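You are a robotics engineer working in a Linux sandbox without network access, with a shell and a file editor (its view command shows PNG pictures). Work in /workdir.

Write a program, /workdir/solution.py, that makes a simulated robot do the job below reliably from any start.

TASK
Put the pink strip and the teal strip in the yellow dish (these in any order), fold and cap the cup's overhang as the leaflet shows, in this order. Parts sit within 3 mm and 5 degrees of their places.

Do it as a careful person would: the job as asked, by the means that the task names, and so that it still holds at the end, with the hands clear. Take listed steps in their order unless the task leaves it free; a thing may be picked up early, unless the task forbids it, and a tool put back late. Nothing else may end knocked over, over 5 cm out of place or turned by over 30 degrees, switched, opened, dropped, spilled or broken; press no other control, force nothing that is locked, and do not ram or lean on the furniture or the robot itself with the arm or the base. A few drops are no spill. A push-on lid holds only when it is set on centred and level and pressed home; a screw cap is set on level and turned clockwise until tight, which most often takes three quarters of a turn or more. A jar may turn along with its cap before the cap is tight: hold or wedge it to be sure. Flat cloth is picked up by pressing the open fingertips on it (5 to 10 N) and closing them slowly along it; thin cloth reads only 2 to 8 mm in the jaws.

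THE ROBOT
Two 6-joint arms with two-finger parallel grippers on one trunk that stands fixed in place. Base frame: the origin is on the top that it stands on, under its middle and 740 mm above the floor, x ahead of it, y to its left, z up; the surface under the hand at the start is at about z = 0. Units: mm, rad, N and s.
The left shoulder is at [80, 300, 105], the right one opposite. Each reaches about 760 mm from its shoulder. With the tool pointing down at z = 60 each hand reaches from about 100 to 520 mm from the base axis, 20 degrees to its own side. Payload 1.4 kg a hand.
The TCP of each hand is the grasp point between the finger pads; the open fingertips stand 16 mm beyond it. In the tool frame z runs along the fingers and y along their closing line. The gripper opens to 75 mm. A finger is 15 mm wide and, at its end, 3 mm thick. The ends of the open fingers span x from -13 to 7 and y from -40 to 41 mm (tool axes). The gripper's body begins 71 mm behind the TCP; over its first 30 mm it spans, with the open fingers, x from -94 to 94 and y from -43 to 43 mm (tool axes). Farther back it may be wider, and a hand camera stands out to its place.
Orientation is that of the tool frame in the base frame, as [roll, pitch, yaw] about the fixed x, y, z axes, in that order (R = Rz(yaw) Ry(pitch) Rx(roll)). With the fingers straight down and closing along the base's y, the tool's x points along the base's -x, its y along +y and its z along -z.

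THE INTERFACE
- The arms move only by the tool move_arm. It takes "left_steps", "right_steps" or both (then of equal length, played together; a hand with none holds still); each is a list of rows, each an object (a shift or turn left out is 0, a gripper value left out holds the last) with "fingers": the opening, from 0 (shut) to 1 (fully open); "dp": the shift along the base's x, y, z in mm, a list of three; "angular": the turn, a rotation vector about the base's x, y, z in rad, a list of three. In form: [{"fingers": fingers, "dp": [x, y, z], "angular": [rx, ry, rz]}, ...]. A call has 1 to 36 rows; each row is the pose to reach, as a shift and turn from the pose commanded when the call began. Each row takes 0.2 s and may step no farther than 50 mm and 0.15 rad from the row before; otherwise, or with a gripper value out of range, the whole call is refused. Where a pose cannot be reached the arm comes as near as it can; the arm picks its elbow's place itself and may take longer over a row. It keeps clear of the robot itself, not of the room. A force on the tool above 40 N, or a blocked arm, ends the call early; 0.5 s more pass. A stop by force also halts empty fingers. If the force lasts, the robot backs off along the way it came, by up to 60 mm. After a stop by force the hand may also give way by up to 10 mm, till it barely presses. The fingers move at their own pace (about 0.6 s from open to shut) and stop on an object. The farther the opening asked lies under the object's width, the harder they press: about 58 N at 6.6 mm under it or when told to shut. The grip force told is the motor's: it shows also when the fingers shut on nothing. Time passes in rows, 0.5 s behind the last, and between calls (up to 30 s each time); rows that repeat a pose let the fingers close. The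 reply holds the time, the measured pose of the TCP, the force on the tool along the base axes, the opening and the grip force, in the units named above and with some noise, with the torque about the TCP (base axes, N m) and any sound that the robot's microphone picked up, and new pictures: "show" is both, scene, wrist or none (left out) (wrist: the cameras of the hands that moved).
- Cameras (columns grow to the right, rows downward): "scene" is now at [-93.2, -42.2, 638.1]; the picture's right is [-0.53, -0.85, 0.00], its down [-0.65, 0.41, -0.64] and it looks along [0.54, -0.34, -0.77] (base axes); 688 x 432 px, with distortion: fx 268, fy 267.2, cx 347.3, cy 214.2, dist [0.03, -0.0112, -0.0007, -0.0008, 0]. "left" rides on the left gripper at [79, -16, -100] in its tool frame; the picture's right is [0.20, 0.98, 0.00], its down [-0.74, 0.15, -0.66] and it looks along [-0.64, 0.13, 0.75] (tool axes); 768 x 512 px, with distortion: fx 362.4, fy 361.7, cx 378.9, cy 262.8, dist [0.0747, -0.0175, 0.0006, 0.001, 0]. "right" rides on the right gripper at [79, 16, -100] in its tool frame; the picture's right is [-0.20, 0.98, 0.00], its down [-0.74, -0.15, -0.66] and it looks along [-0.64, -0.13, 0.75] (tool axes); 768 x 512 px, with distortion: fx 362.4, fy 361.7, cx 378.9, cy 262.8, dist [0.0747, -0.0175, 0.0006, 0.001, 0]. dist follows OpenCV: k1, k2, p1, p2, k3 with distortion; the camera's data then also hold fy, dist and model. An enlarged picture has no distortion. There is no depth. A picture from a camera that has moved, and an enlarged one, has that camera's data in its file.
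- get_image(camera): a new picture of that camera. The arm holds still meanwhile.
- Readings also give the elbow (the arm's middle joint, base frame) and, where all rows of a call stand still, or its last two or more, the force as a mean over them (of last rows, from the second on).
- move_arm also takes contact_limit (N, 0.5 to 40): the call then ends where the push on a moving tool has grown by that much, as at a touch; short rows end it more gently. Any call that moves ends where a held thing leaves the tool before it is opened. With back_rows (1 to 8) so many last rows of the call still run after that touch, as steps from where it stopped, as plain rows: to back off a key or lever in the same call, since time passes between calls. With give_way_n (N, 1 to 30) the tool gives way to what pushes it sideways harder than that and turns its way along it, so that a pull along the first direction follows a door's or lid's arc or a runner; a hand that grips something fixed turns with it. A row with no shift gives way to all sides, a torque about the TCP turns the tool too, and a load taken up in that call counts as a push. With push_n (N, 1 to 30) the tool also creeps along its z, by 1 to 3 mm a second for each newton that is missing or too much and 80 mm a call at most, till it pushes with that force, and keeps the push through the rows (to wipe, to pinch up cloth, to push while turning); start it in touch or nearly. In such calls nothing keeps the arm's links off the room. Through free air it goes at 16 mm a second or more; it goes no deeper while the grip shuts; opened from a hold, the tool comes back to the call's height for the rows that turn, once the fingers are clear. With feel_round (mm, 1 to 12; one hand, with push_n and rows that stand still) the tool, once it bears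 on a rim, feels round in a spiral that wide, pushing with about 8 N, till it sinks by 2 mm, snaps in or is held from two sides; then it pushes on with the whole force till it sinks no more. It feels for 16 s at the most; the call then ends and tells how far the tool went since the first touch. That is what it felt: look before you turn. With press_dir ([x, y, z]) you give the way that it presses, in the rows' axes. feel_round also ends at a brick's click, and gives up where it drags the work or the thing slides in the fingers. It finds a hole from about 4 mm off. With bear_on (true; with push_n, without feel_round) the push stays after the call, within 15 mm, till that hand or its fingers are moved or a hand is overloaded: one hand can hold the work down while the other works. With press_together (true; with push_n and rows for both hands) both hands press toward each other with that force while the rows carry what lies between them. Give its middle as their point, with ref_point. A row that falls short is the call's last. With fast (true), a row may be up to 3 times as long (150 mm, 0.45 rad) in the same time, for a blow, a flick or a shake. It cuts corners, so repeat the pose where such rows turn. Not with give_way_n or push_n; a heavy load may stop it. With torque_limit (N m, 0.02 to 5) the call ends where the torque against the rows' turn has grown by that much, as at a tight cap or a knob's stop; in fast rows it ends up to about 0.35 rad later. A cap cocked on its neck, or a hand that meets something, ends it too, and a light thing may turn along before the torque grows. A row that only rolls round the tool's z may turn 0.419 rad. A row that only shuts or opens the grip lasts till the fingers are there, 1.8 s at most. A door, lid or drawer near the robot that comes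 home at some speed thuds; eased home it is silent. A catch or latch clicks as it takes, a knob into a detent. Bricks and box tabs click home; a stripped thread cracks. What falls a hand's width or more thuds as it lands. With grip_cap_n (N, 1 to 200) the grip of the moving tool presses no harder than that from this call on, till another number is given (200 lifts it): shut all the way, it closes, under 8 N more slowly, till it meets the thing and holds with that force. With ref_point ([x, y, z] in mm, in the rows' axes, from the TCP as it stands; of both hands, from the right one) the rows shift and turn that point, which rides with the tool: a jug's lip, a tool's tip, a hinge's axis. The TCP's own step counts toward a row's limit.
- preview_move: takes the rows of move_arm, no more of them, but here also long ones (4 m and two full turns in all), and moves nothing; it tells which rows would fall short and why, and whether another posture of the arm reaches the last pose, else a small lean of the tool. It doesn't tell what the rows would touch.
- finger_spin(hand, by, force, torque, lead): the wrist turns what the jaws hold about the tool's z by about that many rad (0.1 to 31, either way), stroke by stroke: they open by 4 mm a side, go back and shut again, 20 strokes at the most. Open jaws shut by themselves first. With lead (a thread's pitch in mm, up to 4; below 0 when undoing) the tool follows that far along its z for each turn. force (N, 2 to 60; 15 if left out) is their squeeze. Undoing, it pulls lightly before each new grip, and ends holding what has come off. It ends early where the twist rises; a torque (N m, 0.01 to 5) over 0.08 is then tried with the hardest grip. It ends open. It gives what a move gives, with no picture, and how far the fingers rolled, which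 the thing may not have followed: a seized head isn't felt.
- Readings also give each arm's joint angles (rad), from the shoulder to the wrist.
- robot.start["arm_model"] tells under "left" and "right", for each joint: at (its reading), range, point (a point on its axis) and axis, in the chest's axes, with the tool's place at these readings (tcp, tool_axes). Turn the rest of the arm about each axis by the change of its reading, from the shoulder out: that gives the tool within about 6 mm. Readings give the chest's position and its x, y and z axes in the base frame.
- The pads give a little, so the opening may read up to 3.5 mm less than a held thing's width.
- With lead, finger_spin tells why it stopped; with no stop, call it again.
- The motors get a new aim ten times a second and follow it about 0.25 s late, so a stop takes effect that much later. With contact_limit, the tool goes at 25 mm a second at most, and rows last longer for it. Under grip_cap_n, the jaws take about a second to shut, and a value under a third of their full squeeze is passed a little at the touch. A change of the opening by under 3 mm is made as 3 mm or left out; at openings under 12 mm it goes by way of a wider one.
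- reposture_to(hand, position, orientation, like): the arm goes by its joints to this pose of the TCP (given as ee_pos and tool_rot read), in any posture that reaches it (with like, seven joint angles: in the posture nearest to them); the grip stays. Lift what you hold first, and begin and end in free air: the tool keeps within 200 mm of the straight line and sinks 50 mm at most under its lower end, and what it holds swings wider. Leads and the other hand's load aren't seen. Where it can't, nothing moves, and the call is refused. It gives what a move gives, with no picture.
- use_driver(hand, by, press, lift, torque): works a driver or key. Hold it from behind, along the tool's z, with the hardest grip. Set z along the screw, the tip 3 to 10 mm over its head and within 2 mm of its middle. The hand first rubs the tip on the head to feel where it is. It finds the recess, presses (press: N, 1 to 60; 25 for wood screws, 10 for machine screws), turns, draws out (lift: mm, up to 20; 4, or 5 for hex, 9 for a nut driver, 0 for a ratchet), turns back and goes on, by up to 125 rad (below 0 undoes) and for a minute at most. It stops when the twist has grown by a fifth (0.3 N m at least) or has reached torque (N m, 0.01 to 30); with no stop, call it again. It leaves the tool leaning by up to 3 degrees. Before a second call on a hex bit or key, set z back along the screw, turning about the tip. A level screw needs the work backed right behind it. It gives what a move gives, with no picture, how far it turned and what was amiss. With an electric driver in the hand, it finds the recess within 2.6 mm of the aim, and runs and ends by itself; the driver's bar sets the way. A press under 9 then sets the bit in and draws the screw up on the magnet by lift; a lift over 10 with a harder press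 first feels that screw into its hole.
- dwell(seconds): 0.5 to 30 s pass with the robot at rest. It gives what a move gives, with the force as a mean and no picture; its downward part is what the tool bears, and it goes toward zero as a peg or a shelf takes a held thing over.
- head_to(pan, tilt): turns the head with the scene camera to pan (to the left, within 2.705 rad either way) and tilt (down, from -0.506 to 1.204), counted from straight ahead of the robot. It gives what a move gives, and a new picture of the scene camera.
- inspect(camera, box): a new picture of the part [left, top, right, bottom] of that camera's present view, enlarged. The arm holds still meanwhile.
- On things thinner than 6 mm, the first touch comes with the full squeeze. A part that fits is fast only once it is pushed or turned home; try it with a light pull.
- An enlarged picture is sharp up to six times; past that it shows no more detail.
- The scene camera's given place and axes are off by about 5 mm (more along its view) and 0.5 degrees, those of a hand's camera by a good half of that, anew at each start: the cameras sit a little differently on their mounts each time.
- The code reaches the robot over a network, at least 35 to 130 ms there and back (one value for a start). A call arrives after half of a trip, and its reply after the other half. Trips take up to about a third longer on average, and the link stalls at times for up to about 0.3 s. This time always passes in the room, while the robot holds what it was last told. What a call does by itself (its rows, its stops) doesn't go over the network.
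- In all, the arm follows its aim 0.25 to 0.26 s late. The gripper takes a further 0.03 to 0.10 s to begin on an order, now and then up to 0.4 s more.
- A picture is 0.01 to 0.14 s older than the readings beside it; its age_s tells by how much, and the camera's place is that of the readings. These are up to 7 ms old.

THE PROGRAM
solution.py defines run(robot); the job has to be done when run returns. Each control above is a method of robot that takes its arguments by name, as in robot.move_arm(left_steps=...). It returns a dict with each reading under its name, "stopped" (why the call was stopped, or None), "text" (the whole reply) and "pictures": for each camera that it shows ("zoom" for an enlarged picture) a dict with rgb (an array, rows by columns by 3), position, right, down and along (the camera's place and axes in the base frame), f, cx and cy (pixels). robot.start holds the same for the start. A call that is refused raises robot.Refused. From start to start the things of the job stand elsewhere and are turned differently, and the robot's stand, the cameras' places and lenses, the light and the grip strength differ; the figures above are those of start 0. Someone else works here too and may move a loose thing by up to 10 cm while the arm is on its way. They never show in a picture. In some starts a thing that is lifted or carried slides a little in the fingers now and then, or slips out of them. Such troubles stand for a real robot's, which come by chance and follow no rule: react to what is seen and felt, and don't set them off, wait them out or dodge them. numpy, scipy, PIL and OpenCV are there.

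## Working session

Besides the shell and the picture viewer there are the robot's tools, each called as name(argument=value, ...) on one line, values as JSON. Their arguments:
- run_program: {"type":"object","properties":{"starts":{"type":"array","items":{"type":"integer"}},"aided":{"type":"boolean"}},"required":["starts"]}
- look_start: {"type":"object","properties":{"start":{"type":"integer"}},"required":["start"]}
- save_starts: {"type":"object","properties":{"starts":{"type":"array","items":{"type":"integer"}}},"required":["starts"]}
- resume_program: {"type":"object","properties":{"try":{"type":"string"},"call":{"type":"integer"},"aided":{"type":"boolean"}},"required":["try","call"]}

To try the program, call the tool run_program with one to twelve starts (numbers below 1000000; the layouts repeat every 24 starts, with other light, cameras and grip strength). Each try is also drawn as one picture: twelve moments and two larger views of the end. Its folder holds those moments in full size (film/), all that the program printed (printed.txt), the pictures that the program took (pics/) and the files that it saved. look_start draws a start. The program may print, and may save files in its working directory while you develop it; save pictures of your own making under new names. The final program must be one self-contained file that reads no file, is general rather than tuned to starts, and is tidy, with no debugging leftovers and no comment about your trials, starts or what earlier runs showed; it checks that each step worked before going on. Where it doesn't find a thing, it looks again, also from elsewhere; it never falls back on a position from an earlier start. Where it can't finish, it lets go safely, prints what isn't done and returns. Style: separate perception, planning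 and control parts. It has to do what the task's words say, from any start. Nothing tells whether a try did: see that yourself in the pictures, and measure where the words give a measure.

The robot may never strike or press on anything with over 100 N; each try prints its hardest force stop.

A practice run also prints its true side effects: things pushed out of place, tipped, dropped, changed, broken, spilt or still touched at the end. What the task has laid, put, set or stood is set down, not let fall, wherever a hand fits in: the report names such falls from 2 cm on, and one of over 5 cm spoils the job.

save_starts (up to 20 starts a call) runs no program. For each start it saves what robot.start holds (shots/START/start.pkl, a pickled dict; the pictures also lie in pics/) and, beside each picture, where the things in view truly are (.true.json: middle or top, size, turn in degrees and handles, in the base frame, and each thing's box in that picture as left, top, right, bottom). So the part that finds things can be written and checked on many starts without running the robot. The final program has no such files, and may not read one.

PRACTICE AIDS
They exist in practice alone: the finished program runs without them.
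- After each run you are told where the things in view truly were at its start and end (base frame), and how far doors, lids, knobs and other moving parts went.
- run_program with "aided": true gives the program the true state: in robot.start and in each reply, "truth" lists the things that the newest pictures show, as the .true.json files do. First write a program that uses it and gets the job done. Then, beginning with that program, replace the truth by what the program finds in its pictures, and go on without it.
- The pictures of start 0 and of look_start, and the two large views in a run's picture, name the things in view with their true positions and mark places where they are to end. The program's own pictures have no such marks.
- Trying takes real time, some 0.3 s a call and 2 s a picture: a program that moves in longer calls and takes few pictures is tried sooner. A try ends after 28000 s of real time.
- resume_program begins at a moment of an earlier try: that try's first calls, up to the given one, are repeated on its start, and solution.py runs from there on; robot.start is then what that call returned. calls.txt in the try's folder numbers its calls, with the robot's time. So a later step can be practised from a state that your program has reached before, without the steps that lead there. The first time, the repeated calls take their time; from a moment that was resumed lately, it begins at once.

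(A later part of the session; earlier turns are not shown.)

```bash
cd /workdir && grep -v '#.*dq' runs/063_start530350/log.txt | cut -c1-150; ./build.sh && md5sum solution.py && cp -r src exp/src_ctx12a && python - <<'E'
import numpy as np
rng=np.random.default_rng(78)
for _ in range(2):
    ks=rng.permutation(24)
    s=[int(24*rng.integers(200,40000)+k) for k in ks]
    print(s[:12]); print([x%24 for x in s[:12]]); print(s[12:]); print([x%24 for x in s[12:]])
E
cat src/g_plan.py
```

```text
> move cap
CHECKPOINT put_cap_cap_135 135
 > put_cap cap
  > go
    pic 1 #137 dish(1.0,0.2) cap(0.1,0.1) 
  > check_cup
   > go
    pic 2 #139 dish(2.9,0.3) cap(0.1,0.0) cup(3.2,0.7) 
 < put_cap False
CHECKPOINT put_cap_cap_139 139
 > put_cap cap
  > go
    pic 3 #141 dish(1.9,0.2) cap(0.1,0.0) cup(1.5,0.3) 
    pic 4 #144 dish(1.0,0.1) cap(0.0,0.0) cup(0.7,0.3) 
    pic 5 #148 dish(1.3,0.1) cap(0.0,0.0) cup(1.0,0.2) 
  > back_off 50
  > press_cap
   > go 0
    pic 6 #153 dish(3.3,0.6) cap(2.5,0.4) cup(3.2,0.6) 
> withdraw
 > go
    pic 7 #158 cap(3.4,0.2) rest(3.4,0.1) 
DONE
END {}
3101b912f8f35489d3abb1f370c7c09e  solution.py
[193783, 889364, 13691, 113628, 137398, 418012, 288466, 897119, 93710, 499938, 148080, 283011]
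[7, 20, 11, 12, 22, 4, 10, 23, 14, 18, 0, 3]
[792041, 482968, 93770, 464552, 203679, 604873, 341597, 459558, 855685, 864705, 562699, 392805]
[17, 16, 2, 8, 15, 1, 5, 6, 13, 9, 19, 21]
[56371, 249653, 251191, 124605, 598580, 838741, 843704, 568259, 894558, 922791, 886745, 33604]
[19, 5, 7, 21, 20, 13, 8, 11, 6, 15, 17, 4]
[281086, 400488, 282119, 387472, 182643, 834588, 500698, 298449, 795470, 525266, 429457, 723018]
[22, 0, 23, 16, 3, 12, 10, 9, 14, 2, 1, 18]


# ================================================================ planning: reach, clearance, routes

# In the tool frame, from the camera to the free part of its picture: with empty fingers, and past a held cup.
SIGHT, SIGHT_PAST_CUP = unit([[-0.42, -0.07, 0.9], [-0.42, 0.33, 0.85]])
HEIGHTS = {"peg": 195.0, "rest": 105.0, "dish": 45.0}
FREE = 1000.0  # an allowance for what the fingers are meant to touch


def short_of(wanted, values, softness=0.7):
    """By how much values fall short of what is wanted, with a rounded onset."""
    return np.logaddexp(0, (wanted - values) / softness) * softness


def strains(q):
    """They grow from 0 to 1 as joints come near their stops, and as the elbow straightens."""
    return short_of(1, np.minimum(q - JOINT_LOW, JOINT_HIGH - q) / [0.2, 0.2, 0.4, 0.15, 0.2, 0.25], 0.1)


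class Space:
    """Where the arm can go, for one belief about the world and one opening of the fingers."""

    def __init__(self, world, opening):
        self.world = world
        self.fingers = finger_spheres(opening)
        held, tool = world.riders("tool"), world.pose("tool").inv()
        for name in held:
            spheres = LOAD_SPHERES[name]
            self.fingers = np.vstack([self.fingers, np.c_[(tool * world.pose(name))(spheres[:, :3]), spheres[:, 3]]])
        poses = {name: world.pose(name) for name in world.things() if name not in held}
        self.solids = [(name, solid) for name, pose in poses.items() for solid in solids_of(name, pose)]
        self.solids += [("table", Solid(Pose(), (-2000, -2000, -500), (2000, 2000, 0))),
                        ("trunk", cylinder(Pose(), 60, 0, 110)), ("mast", cylinder(Pose(), 40, 0, 800))]
        if "dish" in poses and "board" not in poses:
            self.solids.append(("board", cylinder(Pose(poses["dish"].p * [1, 1, 0]), 205, 0, BOARD_TOP)))
        # The arm keeps to its own side of the table, and above all that it has not found yet.
        left = max([pose.p[1] + 60 for pose in poses.values()] + [-10])
        self.solids.append(("left", Solid(Pose((0, left, 0), axis_turn(0, -0.3)), (-2000, 0, -500), (2000, 900, 2000))))
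        unseen = [height for name, height in HEIGHTS.items() if name not in poses or name in world.doubted]
        if unseen:
            self.solids.append(("unseen", Solid(Pose(), (140, -2000, 0), (2000, 2000, max(unseen)))))

    def joints(self, tool):
        """The joint angles for this tool pose, or None where the motors cannot take them."""
        q = joints_for(tool)
        if q is not None:
            motors = q - self.world.error(q)
            if np.all(motors >= JOINT_LOW) and np.all(motors <= JOINT_HIGH):
                return q
        return None

    def gaps(self, q, allow=()):
        """The gaps between the arm and each solid. To those of the fingers and their load, allow adds by name."""
        upper, fore, wrist, tool = link_frames(q)
        groups = ((fore, FOREARM_SPHERES), (wrist, WRIST_SPHERES), (tool, PALM_SPHERES), (tool, self.fingers))
        points = np.vstack([frame(spheres[:, :3]) for frame, spheres in groups])
        radii = np.concatenate([spheres[:, 3] for _, spheres in groups])
        hand, fingers = len(FOREARM_SPHERES) + len(WRIST_SPHERES), len(points) - len(self.fingers)
        own = (cylinder(Pose(ARM_BASE), 55, 0, 145), cylinder(upper, 42, 0, UPPER_ARM[2]))
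        least = [(solid.distance(points[hand:]) - radii[hand:]).min() for solid in own]
        for name, solid in self.solids:
            gaps = solid.distance(points) - radii
            gaps[fingers:] += dict(allow).get(name, 0)
            least.append(gaps.min())
        return np.array(least)

    def clearance(self, q, allow=()):
        return self.gaps(q, allow).min()

    def feasible(self, options, margin, allow=()):
        """Of options (cost, tool poses, anything else), those that are in reach and clear, the cheapest first."""
        reached = []
        for option in options:
            joints = list(itertools.takewhile(lambda q: q is not None, map(self.joints, option[1])))
            if len(joints) == len(option[1]):
                cost = option[0] + max((strains(q - self.world.error(q)) ** 2).sum() for q in joints)
                reached.append((cost + 0.05 * np.linalg.norm(joints[0] - self.world.joints()), joints, option))
        for _, joints, option in sorted(reached, key=lambda entry: entry[0]):
            if all(self.clearance(q, allow) > margin for q in joints):
                yield option

    def best(self, seeds, faults, margin, allow=()):
        """The clear tool pose with the least faults, searched from seeds of joint angles; None if none is clear."""
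        def all_faults(q):
            return np.r_[faults(tool_at(q)), 4 * strains(q - error), 3 * short_of(margin, self.gaps(q, allow))]

        error = self.world.error(seeds[0])
        low, high = JOINT_LOW + error + 0.02, JOINT_HIGH + error - 0.02
        fits = [least_squares(all_faults, q, bounds=(low, high), diff_step=1e-4, ftol=1e-3, max_nfev=50)
                for q in np.clip(seeds, low, high)]
        clear = [fit for fit in fits if self.clearance(fit.x, allow) > margin - 1.5]
        return tool_at(min(clear, key=lambda fit: fit.cost).x) if clear else None

    def route(self, goal, margin=22.0):
        """Joint angles that lead from here to the goal with clearance; None if no way is found."""
        start = self.world.joints()
        ends = [(tool_at(q).p, self.gaps(q) - 1) for q in (start, goal)]

        def free(a, b):
            shift, turn = tool_at(a).gap(tool_at(b))
            count = 2 + int(shift / 15 + turn / 0.1)
            for t in (np.arange(1, count + 1) * 0.618) % 1:
                q = a + t * (b - a)
                needed = np.min([gaps + 0.25 * np.linalg.norm(tool_at(q).p - p) for p, gaps in ends], axis=0)
                if np.any(self.gaps(q) < np.minimum(needed, margin)):
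                    return False
            return True

        if free(start, goal):
            return [start, goal]
        random, routes = np.random.default_rng(0), []
        for scale in np.linspace(0.1, 0.8, 1500):
            shares = np.sort(random.random(random.integers(1, 3)))
            detour = scale * (random.normal(size=6) * [0.5, 0.5, 0.5, 0.8, 0.5, 0.5] + [0, -0.6, 0, 0, 0, 0])
            vias = [start + share * (goal - start) + detour for share in shares]
            if all(self.joints(tool_at(q)) is not None for q in vias):
                routes.append([start, *vias, goal])
        weights = np.array([2, 2, 1.5, 1, 1, 0.5])
        routes.sort(key=lambda route: np.linalg.norm(np.diff(route, axis=0) * weights, axis=1).sum())
        return next((route for route in routes if all(free(a, b) for a, b in zip(route, route[1:]))), None)

    def viewpoints(self, target, distance):
        """Tool poses from which the camera looks down on a point, the best first."""
        here, options = self.world.joints(), []
        sight = SIGHT_PAST_CUP if "cup" in self.world.riders("tool") else SIGHT
        for turn, lean, roll in itertools.product(degrees(-60, 60, 30), degrees(-15, 60, 15), degrees(-100, 100, 25)):
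            axes = tool_axes(bearing(target) + turn, lean, roll)
            slant = np.arccos(-(axes @ sight)[2])
            for share in (1, 0.8, 1.25) if slant < 65 * DEG else ():
                pose = placing(CAMERA_AT + share * distance * sight, target, axes)
                options.append((slant + 2 * abs(share - 1) + 0.1 * abs(roll - here[5]), [pose]))
        for _, (pose,) in self.feasible(options, 25):
            line = np.linspace(pose(CAMERA_AT), target, 24)[:-6]
            if all(solid.distance(line).min() > 20 for name, solid in self.solids if name in ("peg", "cup")):
                yield pose


# ================================================================ planning: grasps and placements

STRIP_OPENING, CAP_OPENING = 22.0, 72.0
CAP_FORCES = (17, 22, 28)
CAP_RANGE = 672  # so far from the arm's base the fingers can take the cap
CUP_WAY = np.linspace(PEG_TOP + CUP_HALF + 25, CUP_ON_PEG - 20, 9)  # heights on the way down
CAP_WAY = (FOOT_HEIGHT + 20, FOOT_HEIGHT - CAP_HEIGHT)


def backed(pose, distance):
    """A tool pose drawn back along its fingers."""
    return pose * Pose((0, 0, -distance))


def raised(pose, height):
    """A tool pose lifted from the shoulder alone, which takes no more reach."""
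    swing = axis_turn(2, bearing(pose(-HAND)))
    shoulder = Pose(ARM_BASE + swing @ SHOULDER, swing)
    return shoulder.nudged([0, 0, 0, 0, -height / np.linalg.norm(pose.p - ARM_BASE), 0]) * shoulder.inv() * pose


def overhead(world):
    """A pose straight over the tool with the hand and its load higher than the peg; None if there is none."""
    blind, tool = world.copy(), world.pose("tool")
    blind.forget("peg")
    side = heading(bearing(tool.p) - np.pi / 2)
    options = [(height / 100 + dip, [Pose(tool.p + height * UP, rot(dip * side) @ tool.R)])
               for height, dip in itertools.product(range(0, 360, 20), degrees(0, 75, 15))]
    return next((pose for _, (pose,) in Space(blind, world.opening).feasible(options, 25)), None)


def strip_in_dish(world, name, tool):
    """For the points of a held strip, with the tool at this pose: their gaps to the dish's walls and to its floor."""
    points = (world.pose("dish").inv() * tool * world.frames[name][1])(STRIP_SHAPES[name].spine)
    return (DISH_HALF - np.abs(points[:, :2])).ravel(), points[:, 2] - DISH_FLOOR - STRIP_WIDTH / 2


def strip_place(space, name, near=None):
    """The tool's pose that has a held strip low and well inside the dish; None if there is none."""
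    def faults(tool):
        walls, floor = strip_in_dish(space.world, name, tool)
        return np.r_[0.4 * floor[2:].mean(), 4 * short_of(1, floor), 0.2 * short_of(30, walls), 2 * short_of(14, walls)]

    swing = bearing(space.world.pose("dish").p)
    seeds = [joints_for(near)] if near else corners([swing], [0.9], [0.9], (0.4, 0.9), (1.0, 1.6, 2.2), (-1.1, 0, 1.1))
    tool = space.best(seeds, faults, 4, {"board": 4})
    walls, floor = strip_in_dish(space.world, name, tool or Pose())
    return tool if walls.min() > 9 and floor.mean() < 40 else None


def strip_holds(space, name):
    """Grasps of a strip's tail, in the strip's frame, that lie square on its faces."""
    strip, options = space.world.pose(name), []
    for flip, swing, tip in itertools.product((0, np.pi), degrees(-70, 70, 5), degrees(-4, 4, 4)):
        axes = axis_turn(0, tip) @ axis_turn(1, np.pi + swing) @ axis_turn(2, flip)
        grasp = placing(np.array([-1.0, 0, 9]), (0, 0, 11.5), axes)
        tool = strip * grasp
        options.append((0.5 * swing ** 2 + 8 * abs(tip), [backed(tool, 35), tool, tool.shifted(30 * UP)], grasp))
    return (grasp for _, _, grasp in space.feasible(options, 8, {name: FREE, "cup": 6}))


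def over_peg(world, hold, turn, height):
    """The tool's pose when a thing, held at the pose hold, stands upright in line with the peg at this height."""
    peg = world.pose("peg").p
    facing = hold.R.T @ UP
    spin = bearing(peg) + turn - np.arctan2(facing[1], facing[0])
    return Pose(peg + height * UP, axis_turn(2, spin)) * hold.inv()


def turn_at_peg(space, hold, heights):
    """The direction from which a thing, held at the pose hold, can be brought over the peg at all these heights."""
    options = [(abs(turn), [over_peg(space.world, hold, turn, height) for height in heights], turn)
               for turn in degrees(-40, 40, 10)]
    allow = {"peg": FREE, "cup": FREE, "cap": FREE, "table": 40, "board": 40}
    return next((turn for _, _, turn in space.feasible(options, 8, allow)), None)


def peg_views(space, turn):
    """Poses near the peg with the held cup rolled aside, so that the camera sees past it."""
    q = joints_for(over_peg(space.world, space.world.frames["cup"][1], turn, PEG_TOP + 55))
    options = []
    for roll, dip, back in itertools.product(degrees(-75, 75, 150), degrees(0, 20, 10), (20, 45, 70)):
        tool = tool_at(q + [0, 0, 0, 0, 0, roll])
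        tool = Pose(tool.p - back * heading(q[0]), rot(dip * heading(q[0] + np.pi / 2)) @ tool.R)
        options.append((back / 100 - dip, [tool]))
    return (pose for _, (pose,) in space.feasible(options, 20))


def cup_holds(space):
    """Grasps round the cup, in its frame, with which it can also be set on the peg.

    They lie near its foot if it has to draw the cap nearer.
    """
    cup, options = space.world.pose("cup"), []
    top = cup.R.T @ UP
    middle = np.array([0, 0, 22]) if cap_spare_reach(space.world) > 15 else 60 * UP + 4 * top
    for lean, around, z in itertools.product(degrees(0, 25, 5), degrees(-20, 20, 5), (0, 6, -6)):
        axes = axis_turn(2, np.arctan2(top[1], top[0]) + around) @ axis_turn(1, -np.pi / 2 - lean) @ axis_turn(2, np.pi)
        grasp = Pose(middle + z * UP, axes)
        tool = cup * grasp
        cost = abs(lean - 15 * DEG) + 2 * abs(around) + abs(z) / 50
        options.append((cost, [backed(tool, 55), tool, tool.shifted(30 * UP)], grasp))
    for _, _, grasp in space.feasible(options, 8, {"cup": FREE, "rest": 5}):
        if turn_at_peg(space, grasp.inv(), CUP_WAY) is not None:
            yield grasp


# The fingertip's way over a tab: distance from the cup's axis, and height over its foot.
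TAB_STROKE = np.array([(38, 22), (38, 9), (26, 9), (18, 7), (16, 3), (16, -4), (16, -4), (16, -4), (16, 22)])
TAB_SHIFTS = ((0, 0), (-3, -2), (3, -2), (-5, -3), (5, -3), (0, -4))  # of the press, in each round over standing tabs
TIP_LEAD = 2.5  # the leaning fingertips bear on a tab so far ahead of their lowest corner


def tab_stroke(cup, angle, axes, shift=(0, 0)):
    """Tool poses that push one tab over and press it flat with the closed fingertips."""
    way = TAB_STROKE + (TAB_STROKE < (20, 5)) * shift
    points = cup([out * heading(angle) + (CUP_HALF + height) * UP for out, height in way])
    return [placing(FINGERTIP, point - TIP_LEAD * heading(bearing(cup.p)), axes) for point in points]


def folding_axes(space):
    """The most upright tool axes with which all tabs are in reach."""
    cup, options = space.world.pose("cup"), []
    for lean in degrees(30, 60, 2.5):
        axes = tool_axes(bearing(cup.p), lean)
        options.append((lean, [tab_stroke(cup, angle, axes)[0].shifted(10 * UP) for angle in TAB_ANGLES], axes))
    return next((axes for _, _, axes in space.feasible(options, 3)), None)


def cup_views(space):
    """Poses, higher than the cup on its peg, from which the camera sees its side."""
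    foot = space.world.pose("cup")(CUP_HALF * UP)
    options = [(order, [Pose(foot + 55 * UP - back * heading(bearing(foot)), tool_axes(bearing(foot), lean))])
               for order, back in enumerate((70, 130, 10)) for lean in degrees(45, 55, 10)]
    return (pose for _, (pose,) in space.feasible(options, 8))


def cap_seated(world):
    """Whether the cap lies over the cup's foot, centred and level."""
    cap = world.pose("cup").inv() * world.pose("cap")
    off_centre, too_high = np.linalg.norm(cap.p[:2]), cap.p[2] - (CUP_HALF - CAP_SKIRT)
    return off_centre < 5 and abs(too_high) < 4.5 and cap.R[2, 2] > np.cos(7 * DEG)


def cap_press(space):
    """The most upright tool pose with the closed fingertips on the middle of the cap, from which it can press hard."""
    top, options = space.world.pose("cap")(CAP_HEIGHT * UP), []
    for lean in degrees(25, 60, 2.5):
        tool = placing(FINGERTIP, top, tool_axes(bearing(top), lean))
        q = joints_for(tool)
        if q is not None and space.joints(tool_at(bearing_down(q, max(CAP_FORCES)))) is not None:
            options.append((lean, [tool.shifted(25 * UP), tool]))
    return next((tool for _, (_, tool) in space.feasible(options, 3, {"cap": FREE, "cup": FREE})), None)


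def cap_holds(space):
    """Grasps across the cap, in its frame, with which it can also be set on the cup."""
    cap, options = space.world.pose("cap"), []
    level = Pose(cap.p, turn_onto(UP, cap.R[:, 2]))
    for turn, lean in itertools.product(degrees(-50, 50, 10), degrees(20, 60, 2)):
        tool = level * placing(FINGERTIP, (0, 0, 1.5), tool_axes(bearing(cap.p) + turn, lean))
        if joints_for(tool) is not None:
            options.append((abs(turn) / 2 + abs(lean - 44 * DEG), [raised(tool, 30), tool], cap.inv() * tool))
    for _, _, grasp in space.feasible(options, 2, {"cap": FREE, "board": 9, "table": 2}):
        if turn_at_peg(space, grasp.inv(), (CAP_WAY[0] + 20, CAP_WAY[1])) is not None:
            yield grasp


def cap_spare_reach(world):
    return CAP_RANGE - np.linalg.norm((world.pose("cap").p - ARM_BASE)[:2])


def cap_shift(world):
    """The shift that brings the cap into reach, clear of the dish and of the board's edge; None if it needs none."""
    cap, spare = world.pose("cap").p, cap_spare_reach(world)
    board = Solid(world.pose("board"), (*-BOARD_HALF, -500), (*BOARD_HALF, 500))
    dish = Solid(world.pose("dish"), (*-DISH_HALF, -500), (*DISH_HALF, 500))
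    beside = board.distance(cap[None])[0]
    if spare > 0 and not 25 < beside < 45:
        return None
    turns = degrees(-30, 30, 5)
    shifts = np.array([min(spare - 25, -35) / np.cos(turn) * heading(bearing(cap) + turn) for turn in turns])
    room = board.distance(cap + shifts) - 20 if beside > 20 else -board.distance(cap + shifts)
    return shifts[np.argmin(short_of(35, room) + 2 * short_of(55, dish.distance(cap + shifts)) + 10 * np.abs(turns))]


def rake_way(space, shift, deeper):
    """Tool poses that lower the held cup's mouth behind the cap and draw it along by a shift, or None."""
    cap, hold, options = space.world.pose("cap").p, space.world.frames["cup"][1], []
    facing, pull = hold.R.T @ UP, unit(shift)
    on_board = space.world.pose("board").inv()([cap, cap - (CAP_RADIUS + 18) * pull])
    beside, behind = (np.abs(on_board[:, :2]) - BOARD_HALF).max(axis=1)
    # Coming from outside the board, the rim must not catch its edge.
    level = 0 if beside > 20 else BOARD_TOP + 4 * (behind > -6)
    # The cup stands, and tilts, on the near point of its rim.
    upright = Pose((CUP_RADIUS, 0, CUP_HALF), axis_turn(2, -np.arctan2(facing[1], facing[0])))
    for turn, tilt, gap in itertools.product(degrees(-10, 10, 5), degrees(0, 35, 5), (18, 13, 8)):
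        ahead = bearing(cap) + turn
        mouth = np.r_[cap[:2], level - deeper] - (CAP_RADIUS + CUP_RADIUS + gap) * pull
        rim = Pose(mouth - CUP_RADIUS * heading(ahead), axis_turn(2, ahead) @ axis_turn(1, -tilt))
        tool = rim * upright * hold.inv()
        if joints_for(tool) is not None:
            end = tool.shifted(shift + gap * pull)
            way = [raised(tool, 45), tool, end, raised(end.shifted(-10 * pull), 45)]
            options.append((2 * abs(turn) + tilt - gap / 20, way))
    return next((way for _, way in space.feasible(options, 8, dict.fromkeys(("cap", "board", "table"), FREE))), None)
```

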